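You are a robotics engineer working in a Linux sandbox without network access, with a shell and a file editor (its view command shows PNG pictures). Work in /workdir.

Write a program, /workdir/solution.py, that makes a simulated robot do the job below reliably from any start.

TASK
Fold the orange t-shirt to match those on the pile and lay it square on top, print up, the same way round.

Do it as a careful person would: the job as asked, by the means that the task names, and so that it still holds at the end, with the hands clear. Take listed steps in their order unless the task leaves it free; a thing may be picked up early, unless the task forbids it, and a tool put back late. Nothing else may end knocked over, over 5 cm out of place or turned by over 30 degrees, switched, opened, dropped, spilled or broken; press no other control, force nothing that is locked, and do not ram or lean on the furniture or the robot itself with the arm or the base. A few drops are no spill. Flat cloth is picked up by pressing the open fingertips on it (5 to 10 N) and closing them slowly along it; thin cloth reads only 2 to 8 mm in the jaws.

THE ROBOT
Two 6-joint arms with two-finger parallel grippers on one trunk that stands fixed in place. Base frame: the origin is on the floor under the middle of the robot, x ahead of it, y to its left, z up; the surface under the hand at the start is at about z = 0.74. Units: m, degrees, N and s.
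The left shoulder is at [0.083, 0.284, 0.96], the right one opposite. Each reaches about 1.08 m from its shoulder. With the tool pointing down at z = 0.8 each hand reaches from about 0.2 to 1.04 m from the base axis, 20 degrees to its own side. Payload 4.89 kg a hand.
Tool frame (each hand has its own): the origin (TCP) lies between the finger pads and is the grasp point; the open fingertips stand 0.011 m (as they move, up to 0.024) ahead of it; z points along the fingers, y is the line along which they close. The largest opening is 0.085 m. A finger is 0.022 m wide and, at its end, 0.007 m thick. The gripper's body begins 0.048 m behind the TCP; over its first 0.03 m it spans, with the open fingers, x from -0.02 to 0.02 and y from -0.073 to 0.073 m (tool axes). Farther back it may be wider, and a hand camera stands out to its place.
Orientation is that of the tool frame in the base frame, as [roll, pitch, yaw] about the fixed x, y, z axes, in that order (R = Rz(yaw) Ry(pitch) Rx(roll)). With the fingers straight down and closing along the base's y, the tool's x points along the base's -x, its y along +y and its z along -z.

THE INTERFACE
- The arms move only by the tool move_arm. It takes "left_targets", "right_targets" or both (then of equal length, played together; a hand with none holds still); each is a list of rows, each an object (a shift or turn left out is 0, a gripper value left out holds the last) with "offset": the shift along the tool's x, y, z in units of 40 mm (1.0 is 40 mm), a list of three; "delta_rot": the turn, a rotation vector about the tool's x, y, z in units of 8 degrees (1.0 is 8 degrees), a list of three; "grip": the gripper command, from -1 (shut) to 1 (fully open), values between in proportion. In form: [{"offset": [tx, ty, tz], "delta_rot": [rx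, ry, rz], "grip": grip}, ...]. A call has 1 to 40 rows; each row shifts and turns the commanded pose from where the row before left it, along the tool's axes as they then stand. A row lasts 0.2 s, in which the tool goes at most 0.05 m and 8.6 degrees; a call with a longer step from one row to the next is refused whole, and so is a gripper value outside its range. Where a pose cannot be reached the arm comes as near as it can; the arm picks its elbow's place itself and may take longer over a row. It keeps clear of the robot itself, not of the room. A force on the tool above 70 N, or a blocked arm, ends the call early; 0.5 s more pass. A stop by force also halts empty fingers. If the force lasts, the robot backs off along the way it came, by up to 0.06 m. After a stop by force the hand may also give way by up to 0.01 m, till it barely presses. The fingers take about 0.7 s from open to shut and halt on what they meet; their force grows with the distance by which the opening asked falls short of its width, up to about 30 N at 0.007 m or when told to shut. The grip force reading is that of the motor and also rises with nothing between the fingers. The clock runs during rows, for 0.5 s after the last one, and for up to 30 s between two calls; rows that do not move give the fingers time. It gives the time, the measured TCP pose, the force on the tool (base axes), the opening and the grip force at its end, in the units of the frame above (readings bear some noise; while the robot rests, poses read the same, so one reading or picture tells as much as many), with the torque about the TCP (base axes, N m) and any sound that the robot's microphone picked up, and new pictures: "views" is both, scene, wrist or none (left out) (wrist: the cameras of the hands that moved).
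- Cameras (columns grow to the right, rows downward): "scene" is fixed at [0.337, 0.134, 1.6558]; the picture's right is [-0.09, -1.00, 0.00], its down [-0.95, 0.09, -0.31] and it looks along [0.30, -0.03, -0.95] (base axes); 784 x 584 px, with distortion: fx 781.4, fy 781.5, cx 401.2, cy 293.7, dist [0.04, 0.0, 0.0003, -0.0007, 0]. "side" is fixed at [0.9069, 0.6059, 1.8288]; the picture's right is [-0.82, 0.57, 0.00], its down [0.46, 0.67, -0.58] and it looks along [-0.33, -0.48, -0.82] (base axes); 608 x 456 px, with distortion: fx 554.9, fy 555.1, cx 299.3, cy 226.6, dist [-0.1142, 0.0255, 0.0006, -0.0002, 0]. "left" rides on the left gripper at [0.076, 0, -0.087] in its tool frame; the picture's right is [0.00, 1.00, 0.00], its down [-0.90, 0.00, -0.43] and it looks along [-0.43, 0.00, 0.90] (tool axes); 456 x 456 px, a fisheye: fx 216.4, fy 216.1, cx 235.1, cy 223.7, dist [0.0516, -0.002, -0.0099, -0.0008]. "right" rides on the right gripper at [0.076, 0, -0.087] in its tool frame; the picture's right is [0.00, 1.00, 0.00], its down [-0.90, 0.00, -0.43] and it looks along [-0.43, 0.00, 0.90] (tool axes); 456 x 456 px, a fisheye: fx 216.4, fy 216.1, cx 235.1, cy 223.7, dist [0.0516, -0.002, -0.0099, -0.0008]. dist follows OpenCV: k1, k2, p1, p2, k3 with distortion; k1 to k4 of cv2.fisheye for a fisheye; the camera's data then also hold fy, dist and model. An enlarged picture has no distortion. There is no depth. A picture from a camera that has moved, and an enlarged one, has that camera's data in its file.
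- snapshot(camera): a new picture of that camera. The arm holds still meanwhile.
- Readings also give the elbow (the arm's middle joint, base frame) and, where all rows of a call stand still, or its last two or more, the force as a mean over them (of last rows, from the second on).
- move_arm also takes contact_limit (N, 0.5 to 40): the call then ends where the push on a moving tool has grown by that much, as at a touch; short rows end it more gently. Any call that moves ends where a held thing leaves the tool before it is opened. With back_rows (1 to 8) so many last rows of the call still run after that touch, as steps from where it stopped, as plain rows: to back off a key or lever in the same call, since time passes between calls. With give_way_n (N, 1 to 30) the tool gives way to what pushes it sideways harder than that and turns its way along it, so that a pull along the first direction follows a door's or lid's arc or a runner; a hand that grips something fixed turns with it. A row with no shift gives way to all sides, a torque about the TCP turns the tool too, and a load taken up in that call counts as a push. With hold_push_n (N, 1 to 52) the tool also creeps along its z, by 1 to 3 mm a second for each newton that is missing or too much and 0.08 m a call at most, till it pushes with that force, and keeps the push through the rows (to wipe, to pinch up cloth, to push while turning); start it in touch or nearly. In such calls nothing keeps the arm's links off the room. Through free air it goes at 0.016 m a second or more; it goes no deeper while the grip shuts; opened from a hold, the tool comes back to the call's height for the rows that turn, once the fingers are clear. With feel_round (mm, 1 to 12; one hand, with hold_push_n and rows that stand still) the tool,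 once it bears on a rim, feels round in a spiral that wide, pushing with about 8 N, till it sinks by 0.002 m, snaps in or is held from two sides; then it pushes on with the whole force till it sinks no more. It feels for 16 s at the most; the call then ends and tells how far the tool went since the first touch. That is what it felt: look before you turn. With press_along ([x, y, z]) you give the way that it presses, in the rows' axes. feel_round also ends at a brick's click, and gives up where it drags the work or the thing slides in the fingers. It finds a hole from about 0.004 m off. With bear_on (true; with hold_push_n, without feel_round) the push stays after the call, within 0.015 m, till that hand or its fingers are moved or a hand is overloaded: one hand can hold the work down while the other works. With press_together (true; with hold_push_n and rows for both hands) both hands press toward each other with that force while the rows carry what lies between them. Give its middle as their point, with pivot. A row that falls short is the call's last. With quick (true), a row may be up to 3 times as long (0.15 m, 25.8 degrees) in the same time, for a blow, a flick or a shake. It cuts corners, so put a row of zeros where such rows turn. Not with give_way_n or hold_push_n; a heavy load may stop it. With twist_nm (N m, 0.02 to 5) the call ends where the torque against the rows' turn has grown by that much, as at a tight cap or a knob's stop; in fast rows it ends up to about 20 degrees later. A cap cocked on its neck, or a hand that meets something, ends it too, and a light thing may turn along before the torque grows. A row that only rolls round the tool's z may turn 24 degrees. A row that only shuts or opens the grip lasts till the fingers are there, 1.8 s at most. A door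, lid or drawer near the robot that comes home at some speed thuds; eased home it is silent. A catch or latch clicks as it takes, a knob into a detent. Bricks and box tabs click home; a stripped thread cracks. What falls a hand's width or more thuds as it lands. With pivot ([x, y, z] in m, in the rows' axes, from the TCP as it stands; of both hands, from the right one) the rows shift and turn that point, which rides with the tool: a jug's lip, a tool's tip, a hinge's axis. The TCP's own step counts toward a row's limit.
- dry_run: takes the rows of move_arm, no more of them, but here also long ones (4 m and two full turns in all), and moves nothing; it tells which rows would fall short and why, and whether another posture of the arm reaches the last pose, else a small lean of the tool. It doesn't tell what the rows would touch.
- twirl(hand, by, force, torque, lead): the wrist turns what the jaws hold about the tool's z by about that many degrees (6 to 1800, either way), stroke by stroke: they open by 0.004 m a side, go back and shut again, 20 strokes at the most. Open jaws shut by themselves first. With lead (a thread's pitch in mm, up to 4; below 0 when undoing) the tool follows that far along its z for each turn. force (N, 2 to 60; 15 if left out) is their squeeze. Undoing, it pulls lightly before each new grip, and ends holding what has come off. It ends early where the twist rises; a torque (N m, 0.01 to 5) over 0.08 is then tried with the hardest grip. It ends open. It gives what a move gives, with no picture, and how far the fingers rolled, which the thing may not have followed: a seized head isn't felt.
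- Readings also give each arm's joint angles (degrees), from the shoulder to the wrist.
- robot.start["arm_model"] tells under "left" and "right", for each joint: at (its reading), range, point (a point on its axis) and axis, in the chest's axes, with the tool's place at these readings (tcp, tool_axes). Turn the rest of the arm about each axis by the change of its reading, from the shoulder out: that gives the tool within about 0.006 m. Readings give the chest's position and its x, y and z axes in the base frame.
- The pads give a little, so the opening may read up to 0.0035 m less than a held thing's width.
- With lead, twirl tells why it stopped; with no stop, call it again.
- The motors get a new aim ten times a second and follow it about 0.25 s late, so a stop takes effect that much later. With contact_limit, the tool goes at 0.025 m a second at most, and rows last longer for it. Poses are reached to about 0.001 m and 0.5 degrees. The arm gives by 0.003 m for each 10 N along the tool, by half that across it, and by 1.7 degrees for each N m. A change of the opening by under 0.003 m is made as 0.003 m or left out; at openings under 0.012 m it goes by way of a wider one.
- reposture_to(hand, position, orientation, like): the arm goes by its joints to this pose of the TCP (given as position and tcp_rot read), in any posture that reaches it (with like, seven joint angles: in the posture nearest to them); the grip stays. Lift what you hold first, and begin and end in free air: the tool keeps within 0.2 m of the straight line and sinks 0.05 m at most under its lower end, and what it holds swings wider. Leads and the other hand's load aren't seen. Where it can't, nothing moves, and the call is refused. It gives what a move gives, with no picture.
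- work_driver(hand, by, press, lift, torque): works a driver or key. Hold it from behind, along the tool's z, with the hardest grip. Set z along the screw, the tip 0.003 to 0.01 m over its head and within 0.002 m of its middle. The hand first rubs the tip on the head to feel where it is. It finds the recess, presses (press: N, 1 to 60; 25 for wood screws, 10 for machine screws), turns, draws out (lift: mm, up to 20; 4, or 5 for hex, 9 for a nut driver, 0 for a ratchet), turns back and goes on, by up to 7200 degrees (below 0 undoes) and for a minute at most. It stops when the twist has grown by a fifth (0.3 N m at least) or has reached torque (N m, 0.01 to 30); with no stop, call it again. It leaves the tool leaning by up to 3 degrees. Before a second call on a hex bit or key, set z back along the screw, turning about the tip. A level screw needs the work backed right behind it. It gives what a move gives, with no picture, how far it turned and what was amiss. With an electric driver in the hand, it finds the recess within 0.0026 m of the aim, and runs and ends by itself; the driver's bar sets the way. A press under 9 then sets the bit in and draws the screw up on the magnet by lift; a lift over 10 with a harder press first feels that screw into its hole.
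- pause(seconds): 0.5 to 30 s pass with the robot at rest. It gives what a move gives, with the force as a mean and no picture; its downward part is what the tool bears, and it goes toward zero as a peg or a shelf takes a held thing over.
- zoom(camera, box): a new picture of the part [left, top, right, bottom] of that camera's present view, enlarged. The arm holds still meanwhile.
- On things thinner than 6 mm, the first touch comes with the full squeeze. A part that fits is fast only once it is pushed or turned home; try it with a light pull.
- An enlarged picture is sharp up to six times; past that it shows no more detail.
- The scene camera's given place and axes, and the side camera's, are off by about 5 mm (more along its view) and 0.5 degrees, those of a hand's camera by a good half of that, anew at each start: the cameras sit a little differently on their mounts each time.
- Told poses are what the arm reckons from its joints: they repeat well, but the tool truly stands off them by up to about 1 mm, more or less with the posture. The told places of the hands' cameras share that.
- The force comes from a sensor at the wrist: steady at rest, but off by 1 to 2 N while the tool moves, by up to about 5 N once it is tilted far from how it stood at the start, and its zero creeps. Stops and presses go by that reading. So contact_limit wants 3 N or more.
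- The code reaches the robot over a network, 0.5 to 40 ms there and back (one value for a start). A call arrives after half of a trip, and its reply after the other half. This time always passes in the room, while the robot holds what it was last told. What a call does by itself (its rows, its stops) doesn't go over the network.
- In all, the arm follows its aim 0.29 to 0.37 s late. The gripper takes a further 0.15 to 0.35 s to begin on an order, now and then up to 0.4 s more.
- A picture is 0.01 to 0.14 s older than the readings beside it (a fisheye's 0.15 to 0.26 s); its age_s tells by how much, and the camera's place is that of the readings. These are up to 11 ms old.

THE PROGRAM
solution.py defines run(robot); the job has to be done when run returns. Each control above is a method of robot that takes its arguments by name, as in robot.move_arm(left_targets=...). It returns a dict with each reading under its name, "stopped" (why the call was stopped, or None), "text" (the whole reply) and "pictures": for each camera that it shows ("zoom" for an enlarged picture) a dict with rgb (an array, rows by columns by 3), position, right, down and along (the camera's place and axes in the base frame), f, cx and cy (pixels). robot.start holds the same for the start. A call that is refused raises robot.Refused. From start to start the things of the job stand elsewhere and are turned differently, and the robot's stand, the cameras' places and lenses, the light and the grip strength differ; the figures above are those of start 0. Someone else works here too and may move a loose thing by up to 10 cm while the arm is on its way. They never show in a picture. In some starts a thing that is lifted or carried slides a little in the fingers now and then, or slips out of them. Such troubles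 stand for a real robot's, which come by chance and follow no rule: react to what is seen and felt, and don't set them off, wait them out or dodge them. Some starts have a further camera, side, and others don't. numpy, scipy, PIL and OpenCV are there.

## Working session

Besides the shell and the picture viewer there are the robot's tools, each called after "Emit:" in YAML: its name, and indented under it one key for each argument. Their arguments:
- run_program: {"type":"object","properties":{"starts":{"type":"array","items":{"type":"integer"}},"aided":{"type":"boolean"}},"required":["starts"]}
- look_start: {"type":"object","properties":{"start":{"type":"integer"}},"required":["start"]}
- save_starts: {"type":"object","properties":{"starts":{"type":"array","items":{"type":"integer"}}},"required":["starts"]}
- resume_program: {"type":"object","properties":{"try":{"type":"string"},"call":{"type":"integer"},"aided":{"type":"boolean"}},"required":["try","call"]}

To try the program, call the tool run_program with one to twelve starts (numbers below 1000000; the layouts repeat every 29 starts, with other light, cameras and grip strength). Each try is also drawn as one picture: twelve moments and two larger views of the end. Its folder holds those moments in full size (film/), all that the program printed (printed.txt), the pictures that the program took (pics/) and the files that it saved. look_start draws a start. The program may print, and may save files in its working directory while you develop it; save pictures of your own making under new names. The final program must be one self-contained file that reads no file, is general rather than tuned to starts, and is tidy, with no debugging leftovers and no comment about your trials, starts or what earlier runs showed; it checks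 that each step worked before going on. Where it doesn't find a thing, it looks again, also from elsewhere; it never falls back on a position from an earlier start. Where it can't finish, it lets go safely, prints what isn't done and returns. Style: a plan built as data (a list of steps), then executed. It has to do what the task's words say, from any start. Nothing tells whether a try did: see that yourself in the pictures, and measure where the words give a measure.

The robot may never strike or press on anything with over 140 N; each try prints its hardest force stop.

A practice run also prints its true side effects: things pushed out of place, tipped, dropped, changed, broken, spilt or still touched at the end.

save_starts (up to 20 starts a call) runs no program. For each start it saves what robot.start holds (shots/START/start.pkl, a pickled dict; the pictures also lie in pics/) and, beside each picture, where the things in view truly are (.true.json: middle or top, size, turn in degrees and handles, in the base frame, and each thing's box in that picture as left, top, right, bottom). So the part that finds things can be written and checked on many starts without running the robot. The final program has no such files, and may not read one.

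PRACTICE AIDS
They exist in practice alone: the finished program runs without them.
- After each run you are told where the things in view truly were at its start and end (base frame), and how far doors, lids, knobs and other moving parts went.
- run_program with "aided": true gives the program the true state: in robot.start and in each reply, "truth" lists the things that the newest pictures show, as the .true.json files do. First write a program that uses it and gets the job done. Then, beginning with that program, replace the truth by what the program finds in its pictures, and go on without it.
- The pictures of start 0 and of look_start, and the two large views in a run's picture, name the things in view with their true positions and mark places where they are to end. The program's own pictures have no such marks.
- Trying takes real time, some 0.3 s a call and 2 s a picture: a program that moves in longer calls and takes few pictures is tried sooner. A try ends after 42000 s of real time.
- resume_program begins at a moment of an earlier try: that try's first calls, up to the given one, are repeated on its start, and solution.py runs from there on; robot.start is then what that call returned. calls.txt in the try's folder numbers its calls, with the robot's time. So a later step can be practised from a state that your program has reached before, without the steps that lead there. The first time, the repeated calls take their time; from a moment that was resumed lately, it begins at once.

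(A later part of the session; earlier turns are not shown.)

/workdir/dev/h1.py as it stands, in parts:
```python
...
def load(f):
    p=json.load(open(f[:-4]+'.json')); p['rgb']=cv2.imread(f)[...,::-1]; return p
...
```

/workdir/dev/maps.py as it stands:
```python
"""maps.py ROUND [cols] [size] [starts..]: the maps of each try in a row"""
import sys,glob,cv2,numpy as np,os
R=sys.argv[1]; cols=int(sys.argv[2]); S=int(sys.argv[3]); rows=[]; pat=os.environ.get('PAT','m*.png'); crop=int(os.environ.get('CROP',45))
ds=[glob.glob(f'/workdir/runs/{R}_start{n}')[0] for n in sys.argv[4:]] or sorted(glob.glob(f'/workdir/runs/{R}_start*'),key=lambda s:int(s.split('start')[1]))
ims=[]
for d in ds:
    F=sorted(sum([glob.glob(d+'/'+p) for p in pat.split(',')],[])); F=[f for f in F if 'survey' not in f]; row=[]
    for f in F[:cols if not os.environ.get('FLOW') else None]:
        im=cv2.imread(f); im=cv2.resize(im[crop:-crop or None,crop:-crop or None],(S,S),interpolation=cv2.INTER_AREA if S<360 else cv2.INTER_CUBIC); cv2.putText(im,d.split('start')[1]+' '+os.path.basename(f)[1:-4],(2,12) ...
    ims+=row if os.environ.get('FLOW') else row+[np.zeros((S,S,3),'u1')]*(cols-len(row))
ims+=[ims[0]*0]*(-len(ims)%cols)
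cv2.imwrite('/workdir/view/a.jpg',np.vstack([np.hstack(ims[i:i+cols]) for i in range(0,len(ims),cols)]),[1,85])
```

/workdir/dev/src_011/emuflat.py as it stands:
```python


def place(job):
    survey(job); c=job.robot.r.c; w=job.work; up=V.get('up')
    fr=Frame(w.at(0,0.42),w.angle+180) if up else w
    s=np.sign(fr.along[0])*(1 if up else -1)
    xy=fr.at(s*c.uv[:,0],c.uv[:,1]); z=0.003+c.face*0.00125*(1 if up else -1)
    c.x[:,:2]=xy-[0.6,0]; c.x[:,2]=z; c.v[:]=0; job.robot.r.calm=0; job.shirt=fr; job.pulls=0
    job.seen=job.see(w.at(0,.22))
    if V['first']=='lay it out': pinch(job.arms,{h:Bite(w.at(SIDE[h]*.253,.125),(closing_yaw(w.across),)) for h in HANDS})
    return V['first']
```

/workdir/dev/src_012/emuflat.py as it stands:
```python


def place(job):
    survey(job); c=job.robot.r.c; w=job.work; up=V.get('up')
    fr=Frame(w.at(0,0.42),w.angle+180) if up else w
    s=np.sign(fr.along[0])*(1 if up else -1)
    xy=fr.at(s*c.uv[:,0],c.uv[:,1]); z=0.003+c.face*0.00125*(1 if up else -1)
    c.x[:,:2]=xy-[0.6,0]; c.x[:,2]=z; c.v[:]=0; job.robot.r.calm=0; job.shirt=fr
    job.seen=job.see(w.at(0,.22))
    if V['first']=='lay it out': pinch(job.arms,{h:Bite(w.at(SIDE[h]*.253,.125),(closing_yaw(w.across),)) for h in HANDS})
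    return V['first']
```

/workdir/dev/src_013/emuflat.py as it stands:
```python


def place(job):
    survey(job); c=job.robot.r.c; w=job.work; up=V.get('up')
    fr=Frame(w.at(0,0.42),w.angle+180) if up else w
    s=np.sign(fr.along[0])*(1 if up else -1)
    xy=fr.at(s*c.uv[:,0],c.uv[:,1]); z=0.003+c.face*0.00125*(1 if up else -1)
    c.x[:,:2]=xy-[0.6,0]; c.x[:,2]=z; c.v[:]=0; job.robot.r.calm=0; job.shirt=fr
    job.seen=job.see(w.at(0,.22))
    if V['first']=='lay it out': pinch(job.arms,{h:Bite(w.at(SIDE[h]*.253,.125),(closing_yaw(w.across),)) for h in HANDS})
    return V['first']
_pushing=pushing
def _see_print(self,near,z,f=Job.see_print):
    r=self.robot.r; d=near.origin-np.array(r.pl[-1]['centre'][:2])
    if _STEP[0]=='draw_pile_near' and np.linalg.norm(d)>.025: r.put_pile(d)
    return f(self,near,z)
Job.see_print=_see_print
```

View /workdir/view/a.jpg

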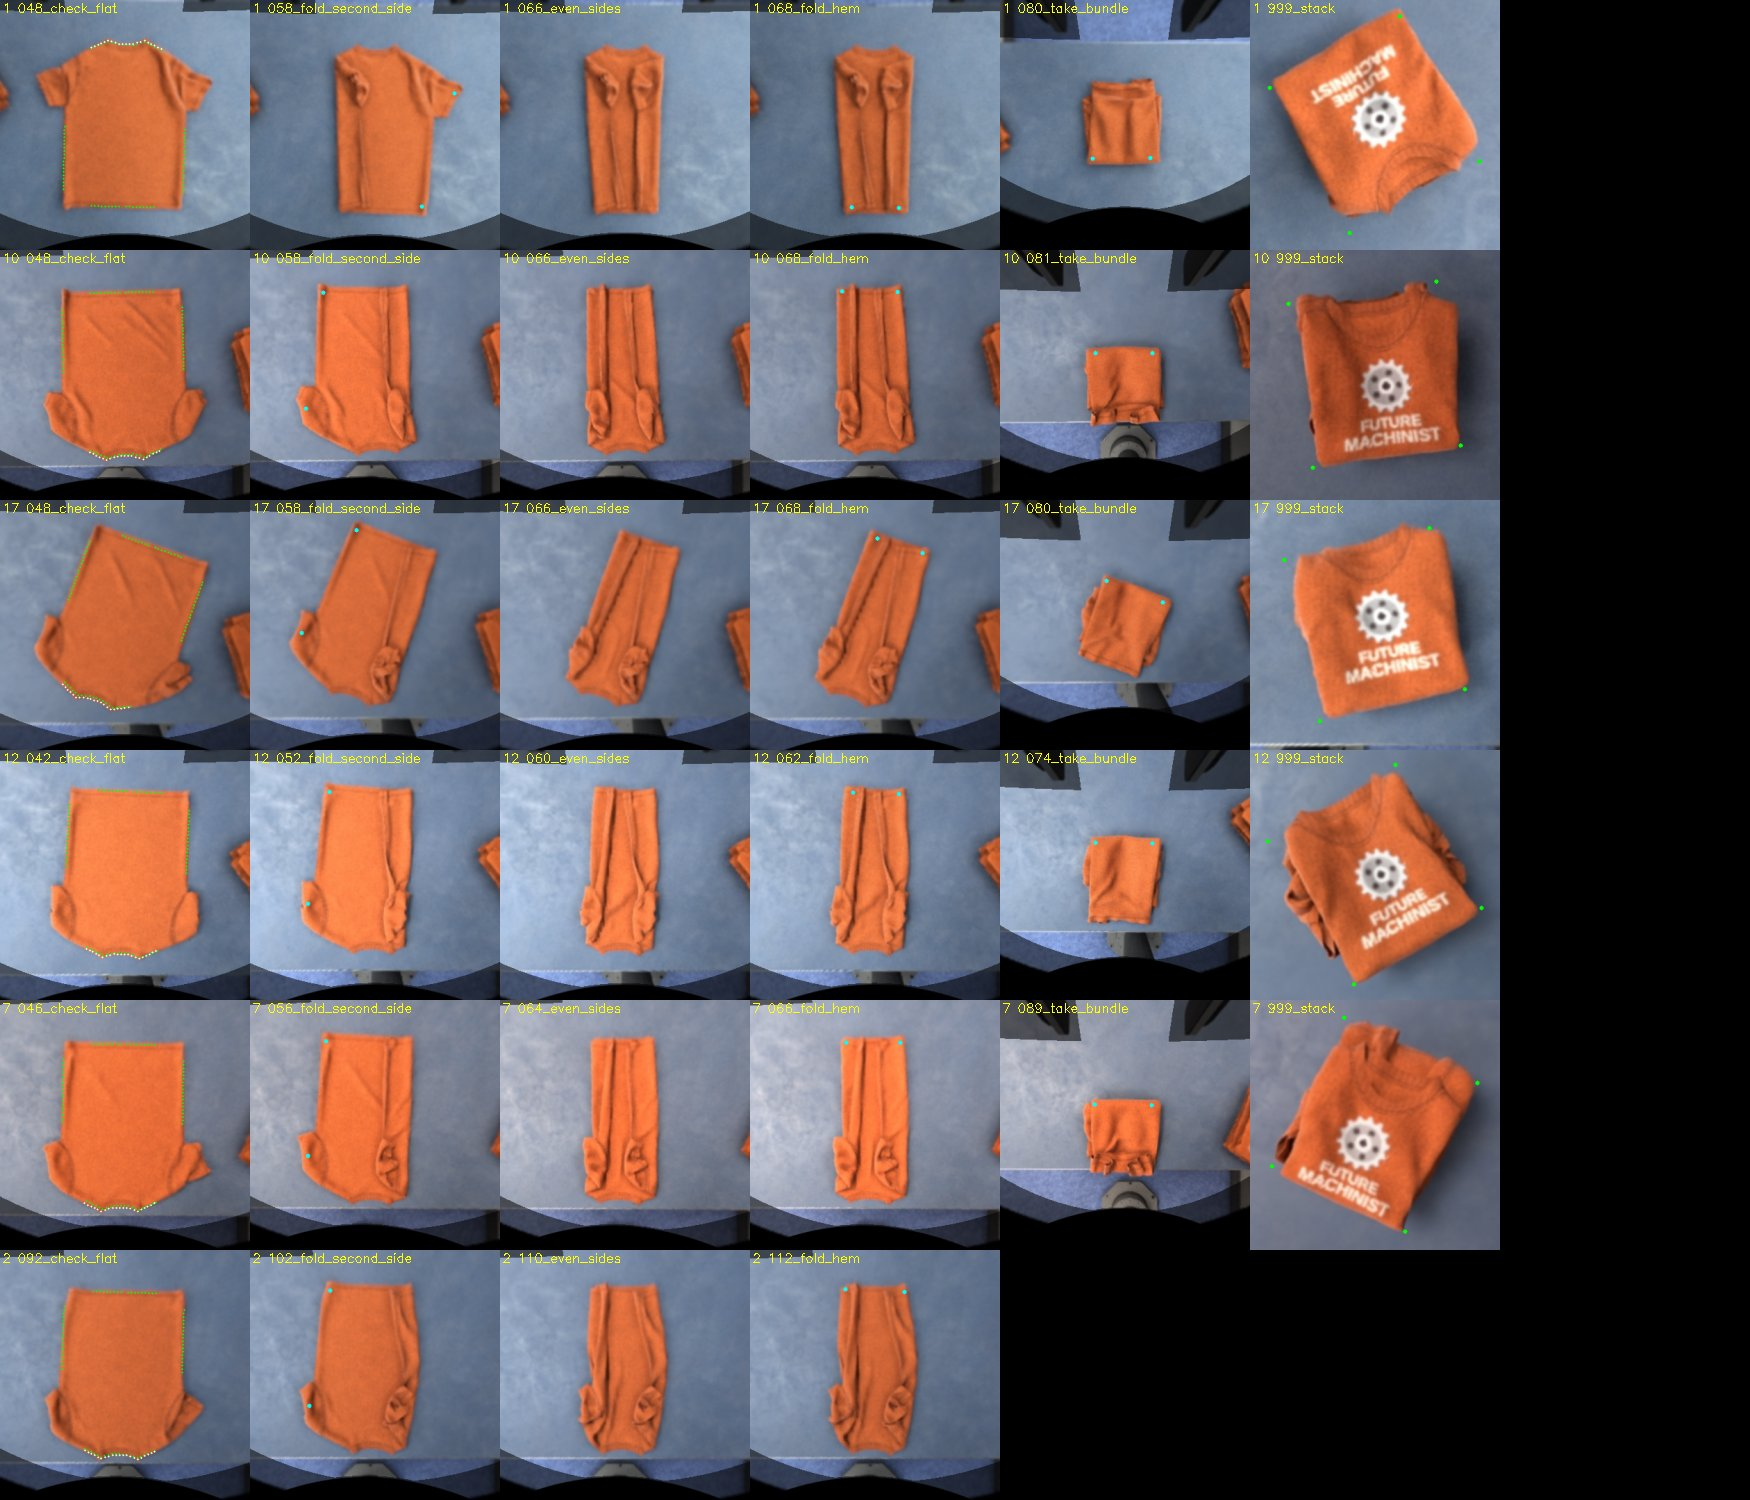

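```bash
cd /workdir && ls runs/015_start15 | head -30 | tr '\n' ' '; echo; sed -n 116,127p runs/015_start15/calls.txt | cut -c1-330; grep -E "work \[" runs/015_start15/log.txt; grep -h "     >" runs/01*/log.txt | cut -c1-90 | sed 's/[0-9.]\+/N/g' | sort | uniq -c | sort -rn | head; cat dev/kin.py | head -60
```

```text
calls.txt film film.png log.txt m007_survey.png m009_take_tip.png m017_take_opposite_tip.png m027_see_hem.png m048_check_flat.png m056_take_tip.png m065_take_opposite_tip.png m075_see_hem.png m093_find_shirt.png m095_take_tip.png m104_take_opposite_tip.png m114_see_hem.png pics printed.txt solution.py 
116 218.0 s move_arm
117 219.6 s move_arm
118 222.6 s move_arm
119 224.0 s move_arm
120 226.1 s move_arm
121 227.0 s move_arm
122 228.4 s move_arm
123 231.2 s move_arm
124 233.2 s move_arm
125 235.5 s move_arm
126 235.6 s snapshot
127 236.8 s move_arm
     work [0.56, 0.23] -20 fold [0.53, 0.09] 0 table [[0.5, -0.695], [1.25, 0.693]] pile [0.74, -0.336] 165 [0.212, 0.235, 0.798]
     10      > stops so far: N
      4      > the right forearm leant on something, up to N N
      4      > hardest press of base, trunk or arm so far: N N
"""UR5e kinematics in the mirrored (left arm) frame, and capsules."""
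import numpy as np
BASE=np.array([0.06,0.42,0.96]); Z=np.array([0,0,1.])
def ik(h,p,R,sign=1):
    """returns joints (deg, 6), excess reach, points"""
    M=np.array([1,1 if h=='left' else -1,1.]); p=p*M; z=R[:,2]*M; x=R[:,0]*M
    W=p-0.242*z-BASE; rho=np.hypot(*W[:2]); a=np.arctan2(W[1],W[0])+np.arcsin(min(1,0.134/rho))
    e=np.array([np.cos(a),np.sin(a),0]); n=np.array([-e[1],e[0],0])
    x5=np.cross(z,n)*sign; s5=np.linalg.norm(x5); x5=x5/(s5+1e-12)
    q5=np.degrees(np.arctan2(s5*sign,-z@n))
    Q=W-0.0997*x5; r,zz=Q@e,Q[2]; d=np.hypot(r,zz); dc=np.clip(d,0.115,0.8168)
    q3=np.arccos((dc*dc-.425**2-.392**2)/(2*.425*.392)); q2=np.arctan2(r,zz)-np.arctan2(.392*np.sin(q3),.425+.392*np.cos(q3))
    phi=np.degrees(np.arctan2(x5@e,x5[2])); q4=(np.degrees(q2+q3)+90-phi+76)%360-76
    q6=-np.degrees(np.arctan2(np.cross(-x5,x)@z,-x5@x))
    el=0.425*(np.sin(q2)*e+np.cos(q2)*Z); q=r*e+zz*Z
    S=lambda v:(v+BASE)*M
    caps=[(S(-0.138*n),S(el-0.138*n),0.055),(S(el-0.17*n),S(el+0.02*n),0.058),(S(el-0.007*n),S(q-0.007*n),0.042),(S(q+0.02*n),S(q-0.10*n),0.042),(S(Q-0.03*x5),S(W-0.02*x5),0.042),(S(W-0.03*z),S(W+0.15*z),0.042)]
    pp=p*M; caps+=[(pp-0.065*R[:,2]-0.05*R[:,1],pp-0.065*R[:,2]+0.05*R[:,1],0.025),(pp-0.06*R[:,2],pp+0.012*R[:,2],0.013),(pp-0.10*R[:,2]+0.04*R[:,0],pp-0.10*R[:,2]+0.078*R[:,0],0.022)]
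    return np.array([-np.degrees(a),np.degrees(q2),np.degrees(q3),q4,q5,q6]),d-0.8168,caps
def segdist(a,b,c,d):
    u=b-a; v=d-c; r=a-c; aa=u@u; bb=u@v; ee=v@v; cc=u@r; ff=v@r
    s=np.clip((bb*ff-cc*ee)/(aa*ee-bb*bb+1e-13),0,1); t=np.clip((bb*s+ff)/ee,0,1); s=np.clip((bb*t-cc)/aa,0,1)
    return np.linalg.norm(r+u*s-v*t)
def gap(A,B): return min((segdist(a,b,c,d)-r-s,i,j) for i,(a,b,r) in enumerate(A) for j,(c,d,s) in enumerate(B))
```

```bash
cd /workdir && sed -n 177,186p runs/015_start15/log.txt | cut -c1-200; python3 - <<'E'
import pickle,json,glob,numpy as np
from scipy.spatial.transform import Rotation as R
st=pickle.load(open('shots/15/start.pkl','rb'))
for j in st['arm_model']['left']['joints'] if 'joints' in st['arm_model']['left'] else []: print(j['range'],j['at'])
print(st['text'][:300])
import os
print(sorted(os.listdir('runs/015_start15/pics'))[-14:])
E
grep -n "done\|fell short\|fall short" dev/emu.py | head; grep -rh "^done" runs/00[3-5]*/printed.txt runs/00[3-5]*/log.txt 2>/dev/null | sed 's/[0-9.]\+/N/g' | sort | uniq -c | sort -rn | head
```

```text
== see_hem
#113 [5223] t=211.9 n=8 L [0.817, 0.163, 1.178] F[-0.0, 0.0, -0.0] w85.3/0 R [0.449, -0.52, 1.151] F[-0.0, 1.0, -1.0] w85.0/0 
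#114 snapshot {'camera': 'left'}
     tee [[0.855, 0.169, 0.742], [0.732, 0.474, 0.749], [0.899, 0.309, 0.741], [0.536, -0.024, 0.75]] [0.806, 0.068, 0.742] 0.775
     area 0.1029 print 0.0000 [0.731, 0.195]
     hem None
     bites {'left': ([0.902, 0.266], 86), 'right': ([0.54, -0.018], -56)}
#115 [5230] t=215.4 n=7 L [0.903, 0.266, 0.874] F[0.0, 0.0, -0.0] w34.9/0 R [0.54, -0.018, 0.873] F[0.0, 0.0, -0.0] w34.9/0 
#116 [5270] t=218.0 n=5 L [0.903, 0.267, 0.766] F[-2.0, 1.0, 6.0] w13.7/1 R [0.541, -0.017, 0.766] F[1.0, 1.0, 7.0] w13.3/1 
#117 [5306] t=219.6 n=2 L [0.903, 0.267, 0.766] F[-1.0, 1.0, 4.0] w4.3/3 R [0.54, -0.018, 0.766] F[1.0, 0.0, 3.0] w4.3/4 
time: 0.0
left_position: [0.5103, 0.2314, 1.0113]
left_tcp_rot: [-180.0, 0.0, -180.0]
left_wrist_force: [0.0, 0.0, 0.0]
left_ft_torque: [0.0, 0.0, 0.0]
left_gripper_width: 0.0853
left_grasp_force: 0.1
left_joint angles: [6.8, 0.0, 0.0, 109.6, 109.6, 90.0, 6.8]
left_elbow: [0.0589, 0.4132, 1.3849]
ri
['122_scene.json', '122_scene.png', '123_scene.json', '123_scene.png', '124_scene.json', '124_scene.png', '125_scene.json', '125_scene.png', '126_scene.json', '126_scene.png', '127_scene.json', '127_scene.png', '128_left.json', '128_left.png']
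```

```bash
cd /workdir && cat dev/big.py; ls runs | grep 015 | tr '\n' ' '; PAT='m*see_hem.png,m*check_flat.png' FLOW=1 python3 dev/maps.py 015 8 220; cp view/a.jpg view/b.jpg; python3 dev/big.py 3 560 .27 '015_start1/m*fold_hem.png' '015_start10/m*fold_hem.png' '015_start12/m*check_flat.png'
```

```text
"""big.py cols size half file...: maps re-centred on the cloth, enlarged"""
import sys,glob,cv2,numpy as np
cols,S,H=int(sys.argv[1]),int(sys.argv[2]),int(float(sys.argv[3])/.002); ims=[]
for p in sys.argv[4:]:
  for f in sorted(glob.glob('/workdir/runs/'+p)):
    im=cv2.imread(f); m=(im[...,2].astype(int)-im[...,0]>50).astype('u1'); n,l,st,c=cv2.connectedComponentsWithStats(m); k=1+np.argmin(np.hypot(*(c[1:]-225).T)+1e3*(st[1:,4]<2500)); x,y=st[k,0]+st[k,2]/2,st[k,1]+st[k,3]/2
    o=cv2.resize(cv2.getRectSubPix(im,(2*H,2*H),(float(x),float(y))),(S,S),interpolation=cv2.INTER_CUBIC); cv2.putText(o,f.split('start')[1].replace('/m',' ')[:-4],(2,13),0,.45,(0,255,255),1); ims.append(o)
ims+=[ims[0]*0]*(-len(ims)%cols)
cv2.imwrite('/workdir/view/a.jpg',np.vstack([np.hstack(ims[i:i+cols]) for i in range(0,len(ims),cols)]),[1,85])
015_start1 015_start10 015_start12 015_start15 015_start17 015_start2 015_start22 015_start25 015_start27 015_start3 015_start6 015_start7 
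```

View /workdir/view/a.jpg

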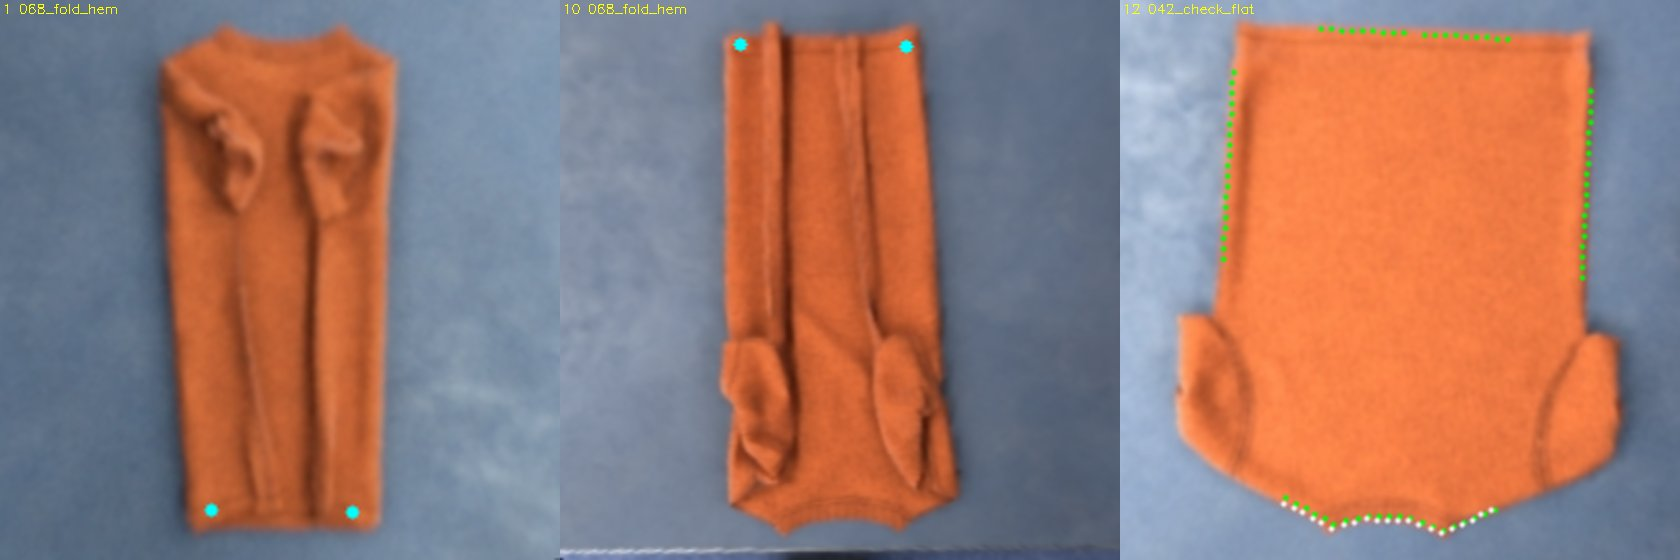

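View /workdir/view/b.jpg

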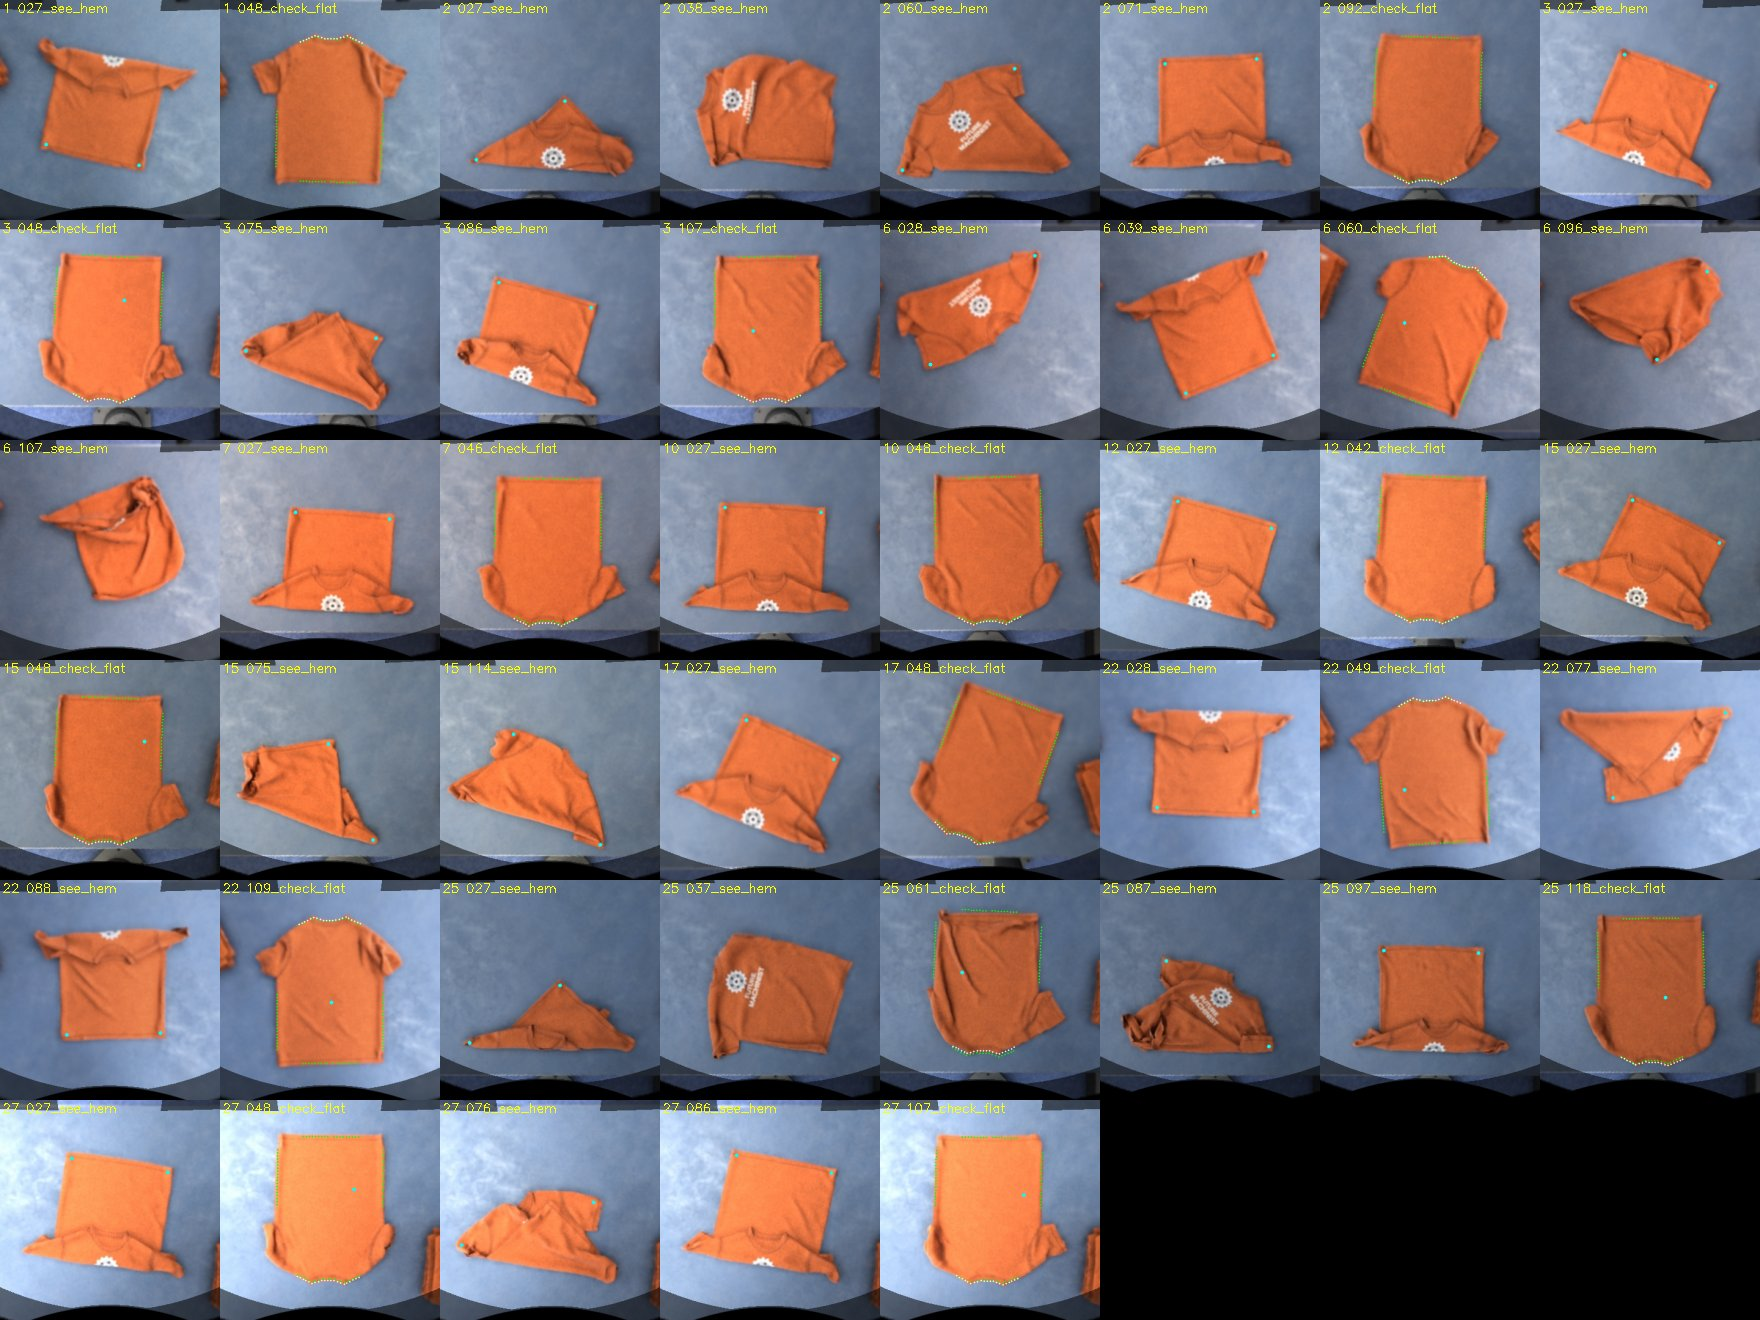

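```bash
cd /workdir && cat dev/emu.py | cut -c1-240; cat dev/go.py | cut -c1-240; cat src/emuflat.py; cat dev/lay.py | cut -c1-200 | head -30; head -5 dev/tables.txt
```

```text
"""Offline stand-in for the robot: own cloth, own renderer."""
import sys; sys.path.insert(0,'/workdir/dev')
import numpy as np, cv2, pickle, copy, time, os
from scipy.spatial.transform import Rotation as Rot
import kin, render, lay
from cloth import *
HANDS=('left','right'); DT=0.01
EDGE={0:.396,1:.186,2:.499,3:.447,4:.34,5:.356,6:.19,7:.548,8:.448,9:.351,10:.496,11:.446,13:.19,14:.498,15:.497,16:.349,18:.445,19:.186,21:.244,22:.193,23:.19,24:.35,25:.502,26:.29,27:.2,28:.40}
def ext(w): return np.interp(w,[0,.02,.04,.06,.085],[.0242,.0243,.0228,.019,.011])
def Rz(a): return Rot.from_euler('z',a,degrees=True).as_matrix()
class Refused(Exception): pass
class Robot:
    Refused=Refused
    def __init__(s,n,seed=0,aided=False,params=None,heap=None,slip=0.0):
        s.rng=np.random.default_rng(seed*100+n); s.aided=aided; s.n=n; s.slip=slip
        st=pickle.load(open(f'/workdir/shots/{n}/start.pkl','rb')); tee,pl,_=lay.layout(n); s.pl=pl
        pc=np.array(pl[-1]['centre']); hc=tee['centre']
        x0=EDGE.get(n,0.2 if pc[1]>0 else max(0.2,min(hc[0],pc[0])-0.24)); yc=pc[1]-np.sign(pc[1])*0.36
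        s.tab=(x0,x0+.75,yc-.7,yc+.7); s.room=render.room(s.tab)
        s.params=params or {}; s.c=c=Cloth(**s.params)
        c.set_box(0,np.array([x0+.375,yc,.641]),np.eye(3),np.array([.375,.7,.1]),c.mut); c.set_box(2,np.array([.6,0,-.5]),np.eye(3),np.array([3,3,.5]),.5); c.nb=3
        s.put_pile(np.zeros(2))
        if heap is not None:
            X=np.load(f'/workdir/dev/heaps/{heap}.npy'); tip=X[c.corners[3]]; want=np.array(tee['own_corners'][3])-hc
            X=X@Rz(np.degrees(np.arctan2(want[1],want[0])-np.arctan2(tip[1],tip[0]))).T+[hc[0],hc[1],0]; c.x[:,:3]=X-ORG
        s.cam={k:{a:b for a,b in p.items() if a!='rgb'} for k,p in st['pictures'].items()}; s.size={k:p['rgb'].shape[1::-1] for k,p in st['pictures'].items()}
        s.err={k:(s.rng.normal(0,.0015,3),Rot.from_rotvec(s.rng.normal(0,.003,3)).as_matrix()) for k in s.cam}
        s.cmd={h:(np.array(st[h+'_position']),Rot.from_euler('xyz',st[h+'_tcp_rot'],degrees=True)) for h in HANDS}
        s.p={h:s.cmd[h][0].copy() for h in HANDS}; s.R={h:s.cmd[h][1].as_matrix() for h in HANDS}
        s.w={h:.085 for h in HANDS}; s.wc=dict(s.w); s.held={h:None for h in HANDS}; s.closing={h:False for h in HANDS}; s.F={h:np.zeros(3) for h in HANDS}
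        s.t=0; s.calm=99; s.calls=0; s.film=[]; s.warned=set(); s.awake=0; s.longest=0; s.notes=[]; s.filmdt=None; s.model=st['arm_model']
        s.start=s.reply(None,list(s.cam)); s.start['arm_model']=s.model
    def put_pile(s,d):
        for p in s.pl: p['centre']=[p['centre'][0]+d[0],p['centre'][1]+d[1],p['centre'][2]]
        p=s.pl[-1]; s.pilemesh=render.pile([(q['centre'],q['yaw']) for q in s.pl])
        s.c.set_box(1,np.array([*p['centre'][:2],.75]),Rz(p['yaw']),np.array([.106,.121,.053]),0.6)
    def warn(s,key,msg):
        if (key,s.calls) not in s.warned: s.warned.add((key,s.calls)); s.notes.append(msg); print(f'  !! call {s.calls} t={s.t:.1f} {msg}')
    def parts(s,own=None,arms=True):
        P=[render.shirt(s.c),s.room,s.pilemesh]
        for h in HANDS:
            P+=render.hand(s.p[h],s.R[h],s.w[h],ext(s.w[h]))
            if arms:
                caps=kin.ik(h,s.p[h],s.R[h])[2]
                for a,b,r in caps[:4] if h==own else caps[:6]+caps[8:]: P+=render.rod(a,b,r,'grey')
        return P
    def camera(s,k):
        c=dict(s.cam[k])
        if k in HANDS:
            R=s.R[k]; c.update(position=s.p[k]+R@[.076,0,-.087],right=R@[0,1,0],down=R@[-.9038,0,-.4279],along=R@[-.4279,0,.9038])
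        return c
    def shoot(s,k,c,size):
        d,E=s.err[k]; true={**c,'position':c['position']+d,**{a:E@c[a] for a in ('right','down','along')}}
        return {**c,'rgb':render.draw(true,size,s.parts(k),s.rng,len(s.c.T))}
    def truth(s):
        X=s.c.pts().astype(float)
        return [dict(name='orange t-shirt',centre=((X.min(0)+X.max(0))/2).round(3).tolist(),own_corners=X[s.c.corners].round(3).tolist(),neck=X[s.c.neck].round(3).tolist(),top_z=round(X[:,2].max(),3),lies_open=0)]+s.pl[::-1]
    def reply(s,stopped,cams=()):
        d=dict(stopped=stopped,text='',time=s.t,pictures={k:s.shoot(k,s.camera(k),s.size[k]) for k in cams})
        for h in HANDS:
            d[h+'_position']=s.p[h].round(4).tolist(); d[h+'_tcp_rot']=Rot.from_matrix(s.R[h]).as_euler('xyz',degrees=True).round(1).tolist()
            d[h+'_wrist_force']=s.F[h].round(1).tolist(); d[h+'_gripper_width']=round(s.w[h],4); d[h+'_grasp_force']=20.*(s.wc[h]<.003)
            d[h+'_joint angles']=np.insert(kin.ik(h,s.p[h],s.R[h])[0],2,0).round(1).tolist()
        if s.aided: d['truth']=s.truth()
        return d
    def capture(s,h):
        X=s.c.pts().astype(float); R=s.R[h]; w=s.w[h]; tip=s.p[h]+R[:,2]*ext(w)
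        y=R[:,1]*[1,1,0]; y/=np.linalg.norm(y); x=np.cross([0,0,1],y); d=X-tip; a=d@x; b=d@y
        m=(abs(a)<.013)&(abs(b)<w/2+.008)&(d[:,2]<.035)&(d[:,2]>-.012)
        if not m.any() or d[m,2].max()<-.006: return None
        under=[(m&(b*g>w/2-.005)).any() for g in (1,-1)]
        g=1 if under[0] else -1 if under[1] else np.sign(b[m].mean()); e=max(0.003,(b[m]*g).min()+.008)
        m&=abs(b)<max(.011,.35*w) if all(under) else b*g<e+max(.005,(w/2-e)*.7)
        if not m.any(): return None
        i=np.flatnonzero(m); zc=d[i,2].mean(); hgt=d[i,2]-zc; e=max(e,(b[i]*g).max()-.003) if not all(under) else e; r=e-b[i]*g
        if all(under): loc=lambda f:np.c_[a[i],b[i]*(1-.75*f),d[i,2]+f*(abs(b[i]).max()-.002-abs(b[i]))*.9]
        else: loc=lambda f:np.c_[a[i],g*(e*(1-f)-r*np.cos(1.3*f)+hgt*np.sin(1.3*f)),zc+hgt*np.cos(1.3*f)+np.maximum(r,0)*np.sin(1.3*f)]
        M=np.c_[x,y,[0,0,1]]; nl=len(i)/3
        return dict(i=i,w0=w,path=[(tip+loc(f)@M.T-s.p[h])@R for f in np.linspace(0,1,11)],f=0,gap=min(.009,.0012*max(2,nl)))
    def tick(s,target):
        I=[]; G=[]; near=False
        for h in HANDS:
            if h in target: s.p[h],s.R[h]=target[h]
            if s.wc[h]<s.w[h]-1e-6:
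                if s.wc[h]<.015 and not s.closing[h]: s.closing[h]=True; s.held[h]=s.capture(h)
                s.w[h]=max(s.wc[h],s.w[h]-.1*DT,s.held[h]['gap'] if s.held[h] else 0)
            elif s.wc[h]>s.w[h]+1e-6:
                s.w[h]=min(s.wc[h],s.w[h]+.1*DT)
                if s.w[h]>.016: s.held[h]=None; s.closing[h]=False
            H=s.held[h]
            if H and s.slip and s.p[h][2]>.85 and s.rng.random()<s.slip*DT: s.held[h]=H=None; s.slipped=h; print('  slip',h,round(s.t,1))
            if H:
                H['f']=f=max(H['f'],min(1,(H['w0']-s.w[h])/max(H['w0']-.013,.002))); k=min(int(f*10),9); q=f*10-k
                I.append(H['i']); G.append(s.p[h]+(H['path'][k]*(1-q)+H['path'][k+1]*q)@s.R[h].T)
        if I: s.calm=0
        if s.calm<30:
            s.c.set_pins(np.concatenate(I) if I else [],np.vstack(G) if I else None,20); F=s.c.advance(20); k=0; s.awake+=DT
            for h in HANDS:
                n=len(s.held[h]['i']) if s.held[h] else 0; s.F[h]=0.9*s.F[h]+0.1*F[k:k+n].sum(0); k+=n
            s.calm=s.calm+(1 if np.percentile(abs(s.c.v),98)<.02 else .15)
        else:
            s.c.v[:]=0
            for h in HANDS: s.F[h]*=0
        s.t+=DT
        if s.filmdt and int(s.t/s.filmdt)!=int((s.t-DT)/s.filmdt) and s.calm<30: s.frame()
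    def check(s):
        C={}
        for h in HANDS:
            q,ex,C[h]=kin.ik(h,s.p[h],s.R[h])
            if ex>0.001: s.warn(h+'reach',f'{h} out of reach by {ex:.3f} at {s.p[h].round(2)}')
            if q[2]>164 or not -66<q[3]<273 or abs(q[5])>175 or not 12<q[4]<168: s.warn(h+'joint',f'{h} joint limit {q.round()}')
            for j,(a,b,r) in enumerate(C[h]):
                for e in (a,b):
                    p=s.pl[-1]; l=(e-p['centre'])@Rz(p['yaw']); floor=.802 if abs(l[0])<.1075+r*.7 and abs(l[1])<.122+r*.7 else .74
                    if j>1 and e[2]-r<floor-(.008 if j==7 else 0): s.warn(h+'low',f'{h} part {j} touches {"pile" if floor>.75 else "table"}')
        if np.linalg.norm(s.p['left']-s.p['right'])<.55:
            g=kin.gap(C['left'][2:],C['right'][2:])
            if g[0]<.01: s.warn('gap',f'arms {g[0]:.3f} apart, parts {g[1]+2},{g[2]+2}')
    def move_arm(s,left_targets=None,right_targets=None,views=None,quick=False,contact_limit=None,**kw):
        assert not kw,kw
        rows={h:r for h,r in zip(HANDS,(left_targets,right_targets)) if r}; N=len(next(iter(rows.values()))); s.calls+=1; a0=s.awake
        if not all(len(r)==N for r in rows.values()) or N>40: raise Refused('rows')
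        path={h:[] for h in rows}; grips={h:[] for h in rows}; cur={h:s.cmd[h] for h in rows}; w={h:s.wc[h] for h in rows}; m=3 if quick else 1
        for k in range(N):
            n=20
            for h in rows:
                x=rows[h][k]; o=np.array(x.get('offset',[0,0,0]))*.04; t=np.array(x.get('delta_rot',[0,0,0]))*8.
                if np.linalg.norm(o)>.05*m or (np.linalg.norm(t)>8.6*m and not (abs(t[:2]).max()+abs(o).max()<1e-6 and abs(t[2])<=24)) or abs(x.get('grip',0))>1: raise Refused(f'row too long {o} {t}')
                if contact_limit: n=max(n,int(np.linalg.norm(o)/.025/DT))
                if 'grip' in x and abs(o).max()+abs(t).max()<1e-6 and abs((x['grip']+1)*.0425-w[h])>.003: n=max(n,int((abs((x['grip']+1)*.0425-w[h])/.1+.3)/DT))
            for h in rows:
                x=rows[h][k]; o=np.array(x.get('offset',[0,0,0]))*.04; t=np.radians(np.array(x.get('delta_rot',[0,0,0]))*8.); p,r=cur[h]; f=np.arange(1,n+1)[:,None]/n
                if 'grip' in x: w[h]=(x['grip']+1)*.0425
                path[h].append(np.c_[p+f*r.apply(o),(r*Rot.from_rotvec(f*t)).as_matrix().reshape(n,9)]); grips[h]+=[w[h]]*n; cur[h]=(p+r.apply(o),r*Rot.from_rotvec(t))
        ker=np.convolve(np.ones(20),np.exp(-np.arange(28)/7.)); ker=np.r_[np.zeros(3),ker/ker.sum()]; S={}
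        for h in rows:
            A=np.vstack(path[h]); first=np.r_[s.cmd[h][0],s.cmd[h][1].as_matrix().ravel()]; path[h]=A; A=np.vstack([np.tile(first,(len(ker)-1,1)),A,np.tile(A[-1],(50,1))])
            A=np.stack([np.convolve(A[:,j],ker,'valid') for j in range(12)],1); S[h]=(A[:,:3],Rot.from_matrix(A[:,3:].reshape(-1,3,3)).as_matrix())
        stopped=None; F0={h:s.F[h].copy() for h in rows}; s.slipped=None
        for i in range(len(A)):
            for h in rows:
                if i>=25: s.wc[h]=grips[h][min(i-25,len(grips[h])-1)]
            s.tick({h:(S[h][0][i],S[h][1][i]) for h in rows})
            if i%10==0: s.check()
            if contact_limit and any(np.linalg.norm(s.F[h]-F0[h])>contact_limit for h in rows): stopped='stopped: the force on the tool changed by as much as was asked'
            if contact_limit and any((s.p[h]+s.R[h][:,2]*ext(s.w[h]))[2]<.7385 for h in rows): stopped='stopped: the force on the tool changed by as much as was asked'
            if s.slipped: stopped=f'stopped ({s.slipped} hand): the held thing left the tool'
            if stopped:
                cur={h:(s.p[h].copy(),Rot.from_matrix(s.R[h])) for h in rows}
                for _ in range(50): s.tick({})
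                break
        s.cmd.update(cur)
        if s.awake-a0>7: s.warn('long',f'{s.awake-a0:.1f} s of cloth in one call')
        if s.awake>a0 and not s.filmdt: s.frame()
        return s.reply(stopped,{None:[],'none':[],'scene':['scene'],'wrist':list(rows),'both':['scene']+list(rows)}[views])
    def pause(s,seconds):
        for _ in range(int(seconds/DT)): s.tick({})
        return s.reply(None)
    def snapshot(s,camera): return s.reply(None,[camera])
    def zoom(s,camera,box):
        c=s.camera(camera); l,t,r,b=box; k=456/max(r-l,b-t); c={a:v for a,v in c.items() if a not in ('dist','model','fy')}
        c.update(f=c['f']*k,cx=(c['cx']-l)*k,cy=(c['cy']-t)*k); d=s.reply(None); d['pictures']={'zoom':s.shoot(camera,c,(456,456))}; return d
    def frame(s,tag=''):
        X=s.c.pts(); c=(X.min(0)+X.max(0))/2; high=X[:,2].max()>.9
        cam=render.lookat(c+([.9,.55,.45] if high else [-.12,0,1.1]),c,[0,0,1] if high else [1,0,0],380 if high else 420,(300,260))
        im=render.draw(cam,(300,260),s.parts(arms=False),None,len(s.c.T)).copy(); cv2.putText(im,f'{s.calls} {s.t:.1f} {tag}',(3,14),0,.45,(255,255,0),1); s.film.append(im)
    def sheet(s,path,cols=6,sel=None):
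        F=s.film if sel is None else s.film[sel]; F=F+[F[0]*0]*(-len(F)%cols)
        cv2.imwrite(path,np.vstack([np.hstack(F[i:i+cols]) for i in range(0,len(F),cols)])[...,::-1],[1,80])
def make_heap(seed):
    rng=np.random.default_rng(seed); c=Cloth(); c.set_box(0,np.array([.6,0,.641]),np.eye(3),np.array([.9,.9,.1]),.5); c.nb=1
    q=[rng.uniform(-.15,.15),rng.uniform(.05,.42)]; idx=np.flatnonzero(np.hypot(*(c.uv-q).T)<.014); P0=c.pts()[idx]; m=P0.mean(0); ph=rng.uniform(0,6,2)
    for i in range(330):
        t=i*DT; z=np.interp(t,[0,1.2,1.6,3.3],[0,.55,.55,.07]); a=np.interp(t,[1.6,3.3],[0,rng.uniform(0,1)*0+150*(-1)**seed])
        c.set_pins(idx,m+(P0-m)@Rz(a).T+[.03*np.sin(4*t+ph[0])*min(t,1),.03*np.sin(3*t+ph[1])*min(t,1),z],20); c.advance(20)
    c.set_pins([],None,20)
    for i in range(120): c.advance(20)
    X=c.pts().astype(float); X[:,:2]-=(X[:,:2].min(0)+X[:,:2].max(0))/2; os.makedirs('/workdir/dev/heaps',exist_ok=True); np.save(f'/workdir/dev/heaps/{seed}.npy',X)
    return X,c
if __name__=='__main__':
    for k in sys.argv[1:]:
        X,c=make_heap(int(k)); print(k,np.ptp(X,axis=0).round(3),[(round(np.hypot(*X[i,:2]),3),round(X[i,2],3)) for i in c.corners],np.hypot(*X[:,:2].T).max().round(3))
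"""go.py 'variant' start[:paramset] ... : whole program in the emulator"""
import sys,os; sys.path.insert(0,'/workdir/dev'); os.environ['OMP_NUM_THREADS']='1'
import numpy as np, cv2, emu, build, shutil, io, contextlib
P=[dict(B=1e-5,mu=0.3,mut=0.35),dict(B=6e-6,mu=0.45,mut=0.5,drag=2.5),dict(B=2e-5,mu=0.5,mut=0.6),dict(B=3.5e-6,mu=0.45,mut=0.5,drag=2.5,damp=1.0)]
def job(a):
    n,k,*x=a.split(':'); n,k=int(n),int(k); d=f'/tmp/e/{n}_{k}'+''.join(x).replace('=','').replace(',','_'); shutil.rmtree(d,True); os.makedirs(d); os.chdir(d)
    V={**eval(sys.argv[1]),**eval(f'dict({"".join(x)})')}; r=emu.Robot(n,aided=True,params=P[k],heap=20); g={}; o=io.StringIO()
    with contextlib.redirect_stdout(o):
        exec(build.source({'*':V},V.get('extra',())),g); g['run'](r)
    X=r.c.pts()[:,:2]-r.pl[-1]['centre'][:2]; L=X@emu.Rz(r.pl[-1]['yaw'])[:2,:2]; r.frame('end'); r.sheet(d+'/film.jpg',6)
    return f'{a} awake {r.awake:.0f} t {r.t:.0f} box {np.r_[L.min(0),L.max(0)].round(3)}\n'+o.getvalue()
if __name__=='__main__':
    import multiprocessing as mp
    with mp.Pool(2) as p:
        for x in p.imap(job,sys.argv[2:]): print(x,flush=True)


def place(job):
    survey(job); c=job.robot.r.c; w=job.work if V['first']=='lay it out' else job.folding; up=V.get('up')
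    fr=w
    s=np.sign(fr.along[0])*(1 if up else -1)
    xy=fr.at(s*c.uv[:,0],c.uv[:,1]); z=0.003+c.face*0.00125*(1 if up else -1)
    c.x[:,:2]=xy-[0.6,0]; c.x[:,2]=z; c.v[:]=0; job.robot.r.calm=0; job.shirt=fr
    job.seen=job.see(w.at(0,.22))
    if V['first']=='lay it out': pinch(job.arms,{h:Bite(w.at(SIDE[h]*.253,.125) if V.get('diag')!=h else w.at(SIDE[h]*.16,.46),(closing_yaw(w.across),)) for h in HANDS})
    return V['first']
_pushing=pushing
def _see_print(self,near,z,f=Job.see_print):
    r=self.robot.r; d=near.origin-np.array(r.pl[-1]['centre'][:2])
    if _STEP[0]=='draw_pile_near' and np.linalg.norm(d)>.025: r.put_pile(d)
    return f(self,near,z)
Job.see_print=_see_print
import json,glob,pickle,numpy as np
def things(n):
    th={}
    for f in sorted(glob.glob(f'/workdir/shots/{n}/pics/*.true.json')):
        for t in json.load(open(f))['things']: th[(t['name'],round(t['centre'][2],2) if 'centre' in t else 0)]=t
    return th
def layout(n):
    th=things(n); tee=[t for k,t in th.items() if k[0]=='orange t-shirt']; pile=sorted([t for k,t in th.items() if k[0].startswith('folded')],key=lambda t:t['centre'][2])
    return (tee[0] if tee else None),pile,[k for k in th if 't-shirt' not in k[0]]
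if __name__=='__main__':
  for n in range(29):
    tee,pile,o=layout(n)
    p=pile[-1]; c=np.array(p['centre'][:2]); a=np.radians(p['yaw']+90); e=np.array([np.cos(a),np.sin(a)]); f=np.array([-e[1],e[0]])
    s=np.sign(c[1]); base=np.array([0.06,-s*0.42])
    lat=f*np.sign(-s*f[1]); near=-e*np.sign(e[0])
    d=lambda q:np.linalg.norm(q-base)
    print(n,'heap',tee['centre'][:2],'tip',tee['own_corners'][3],'pile',p['centre'],'dir %4.0f'%((np.degrees(a)+180)%360-180),'near %.2f far %.2f'%(d(c+near*0.11+lat*0.085),d(c-near*0.11+lat*0.085)),o
{0: [[0.396, -0.643], [1.146, 0.7569999999999999]], 1: [[0.186, -0.6849999999999999], [0.9359999999999999, 0.715]], 2: [[0.499, -0.847], [1.249, 0.5529999999999999]], 3: [[0.447, -0.669], [1.197, 0.7309999999999999]], 4: [[0.34, -0.649], [1.09, 0.7509999999999999]], 5: [[0.356, -0.625], [1.1059999999999999, 0.7749999999999999]], 6: [[0.19, -0.825], [0.94, 0.575]], 7: [[0.548, -0.774], [1.298, 0.6259999999999999]], 8: [[0.448, -0.645], [1.198, 0.7549999999999999]], 9: [[0.351, -0.62], [1.101, 0.7799999999999999]], 10: [[0.496, -0.731], [1.246, 0.6689999999999999]], 11: [[0.446, -0.573], [1.196, 0.827]], 12: [[0.31500000000000006, -0.703], [1.065, 0.697]], 13: [[0.19, -0.649], [0.94, 0.7509999999999999]], 14: [[0.498, -0.737], [1.248, 0.6629999999999999]], 15: [[0.497, -0.6799999999999999], [1.2469999999999999, 0.72]], 16: [[0.349, -0.5489999999999999], [1.099, 0.851]], 17: [[0.271, -0.625], [1.021, 0.7749999999999999]], 18: [[0.445, -0.731], [1.195, 0.6689999999999999]], 19: [[0.186, -0.772], [0.9359999999999999, 0.6279999999999999]], 20: [[0.29200000000000004, -0.599], [1.042, 0.8009999999999999]], 21: [[0.244, -0.74], [0.994, 0.6599999999999999]], 22: [[0.193, -0.6419999999999999], [0.9430000000000001, 0.758]], 23: [[0.19, -0.6829999999999999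], [0.94, 0.717]], 24: [[0.35, -0.697], [1.1, 0.703]], 25: [[0.502, -0.743], [1.252, 0.6569999999999999]], 26: [[0.29, -0.597], [1.04, 0.8029999999999999]], 27: [[0.2, -0.6759999999999999], [0.95, 0.724]], 28: [[0.4, -0.6399999999999999], [1.15, 0.76]]}
```

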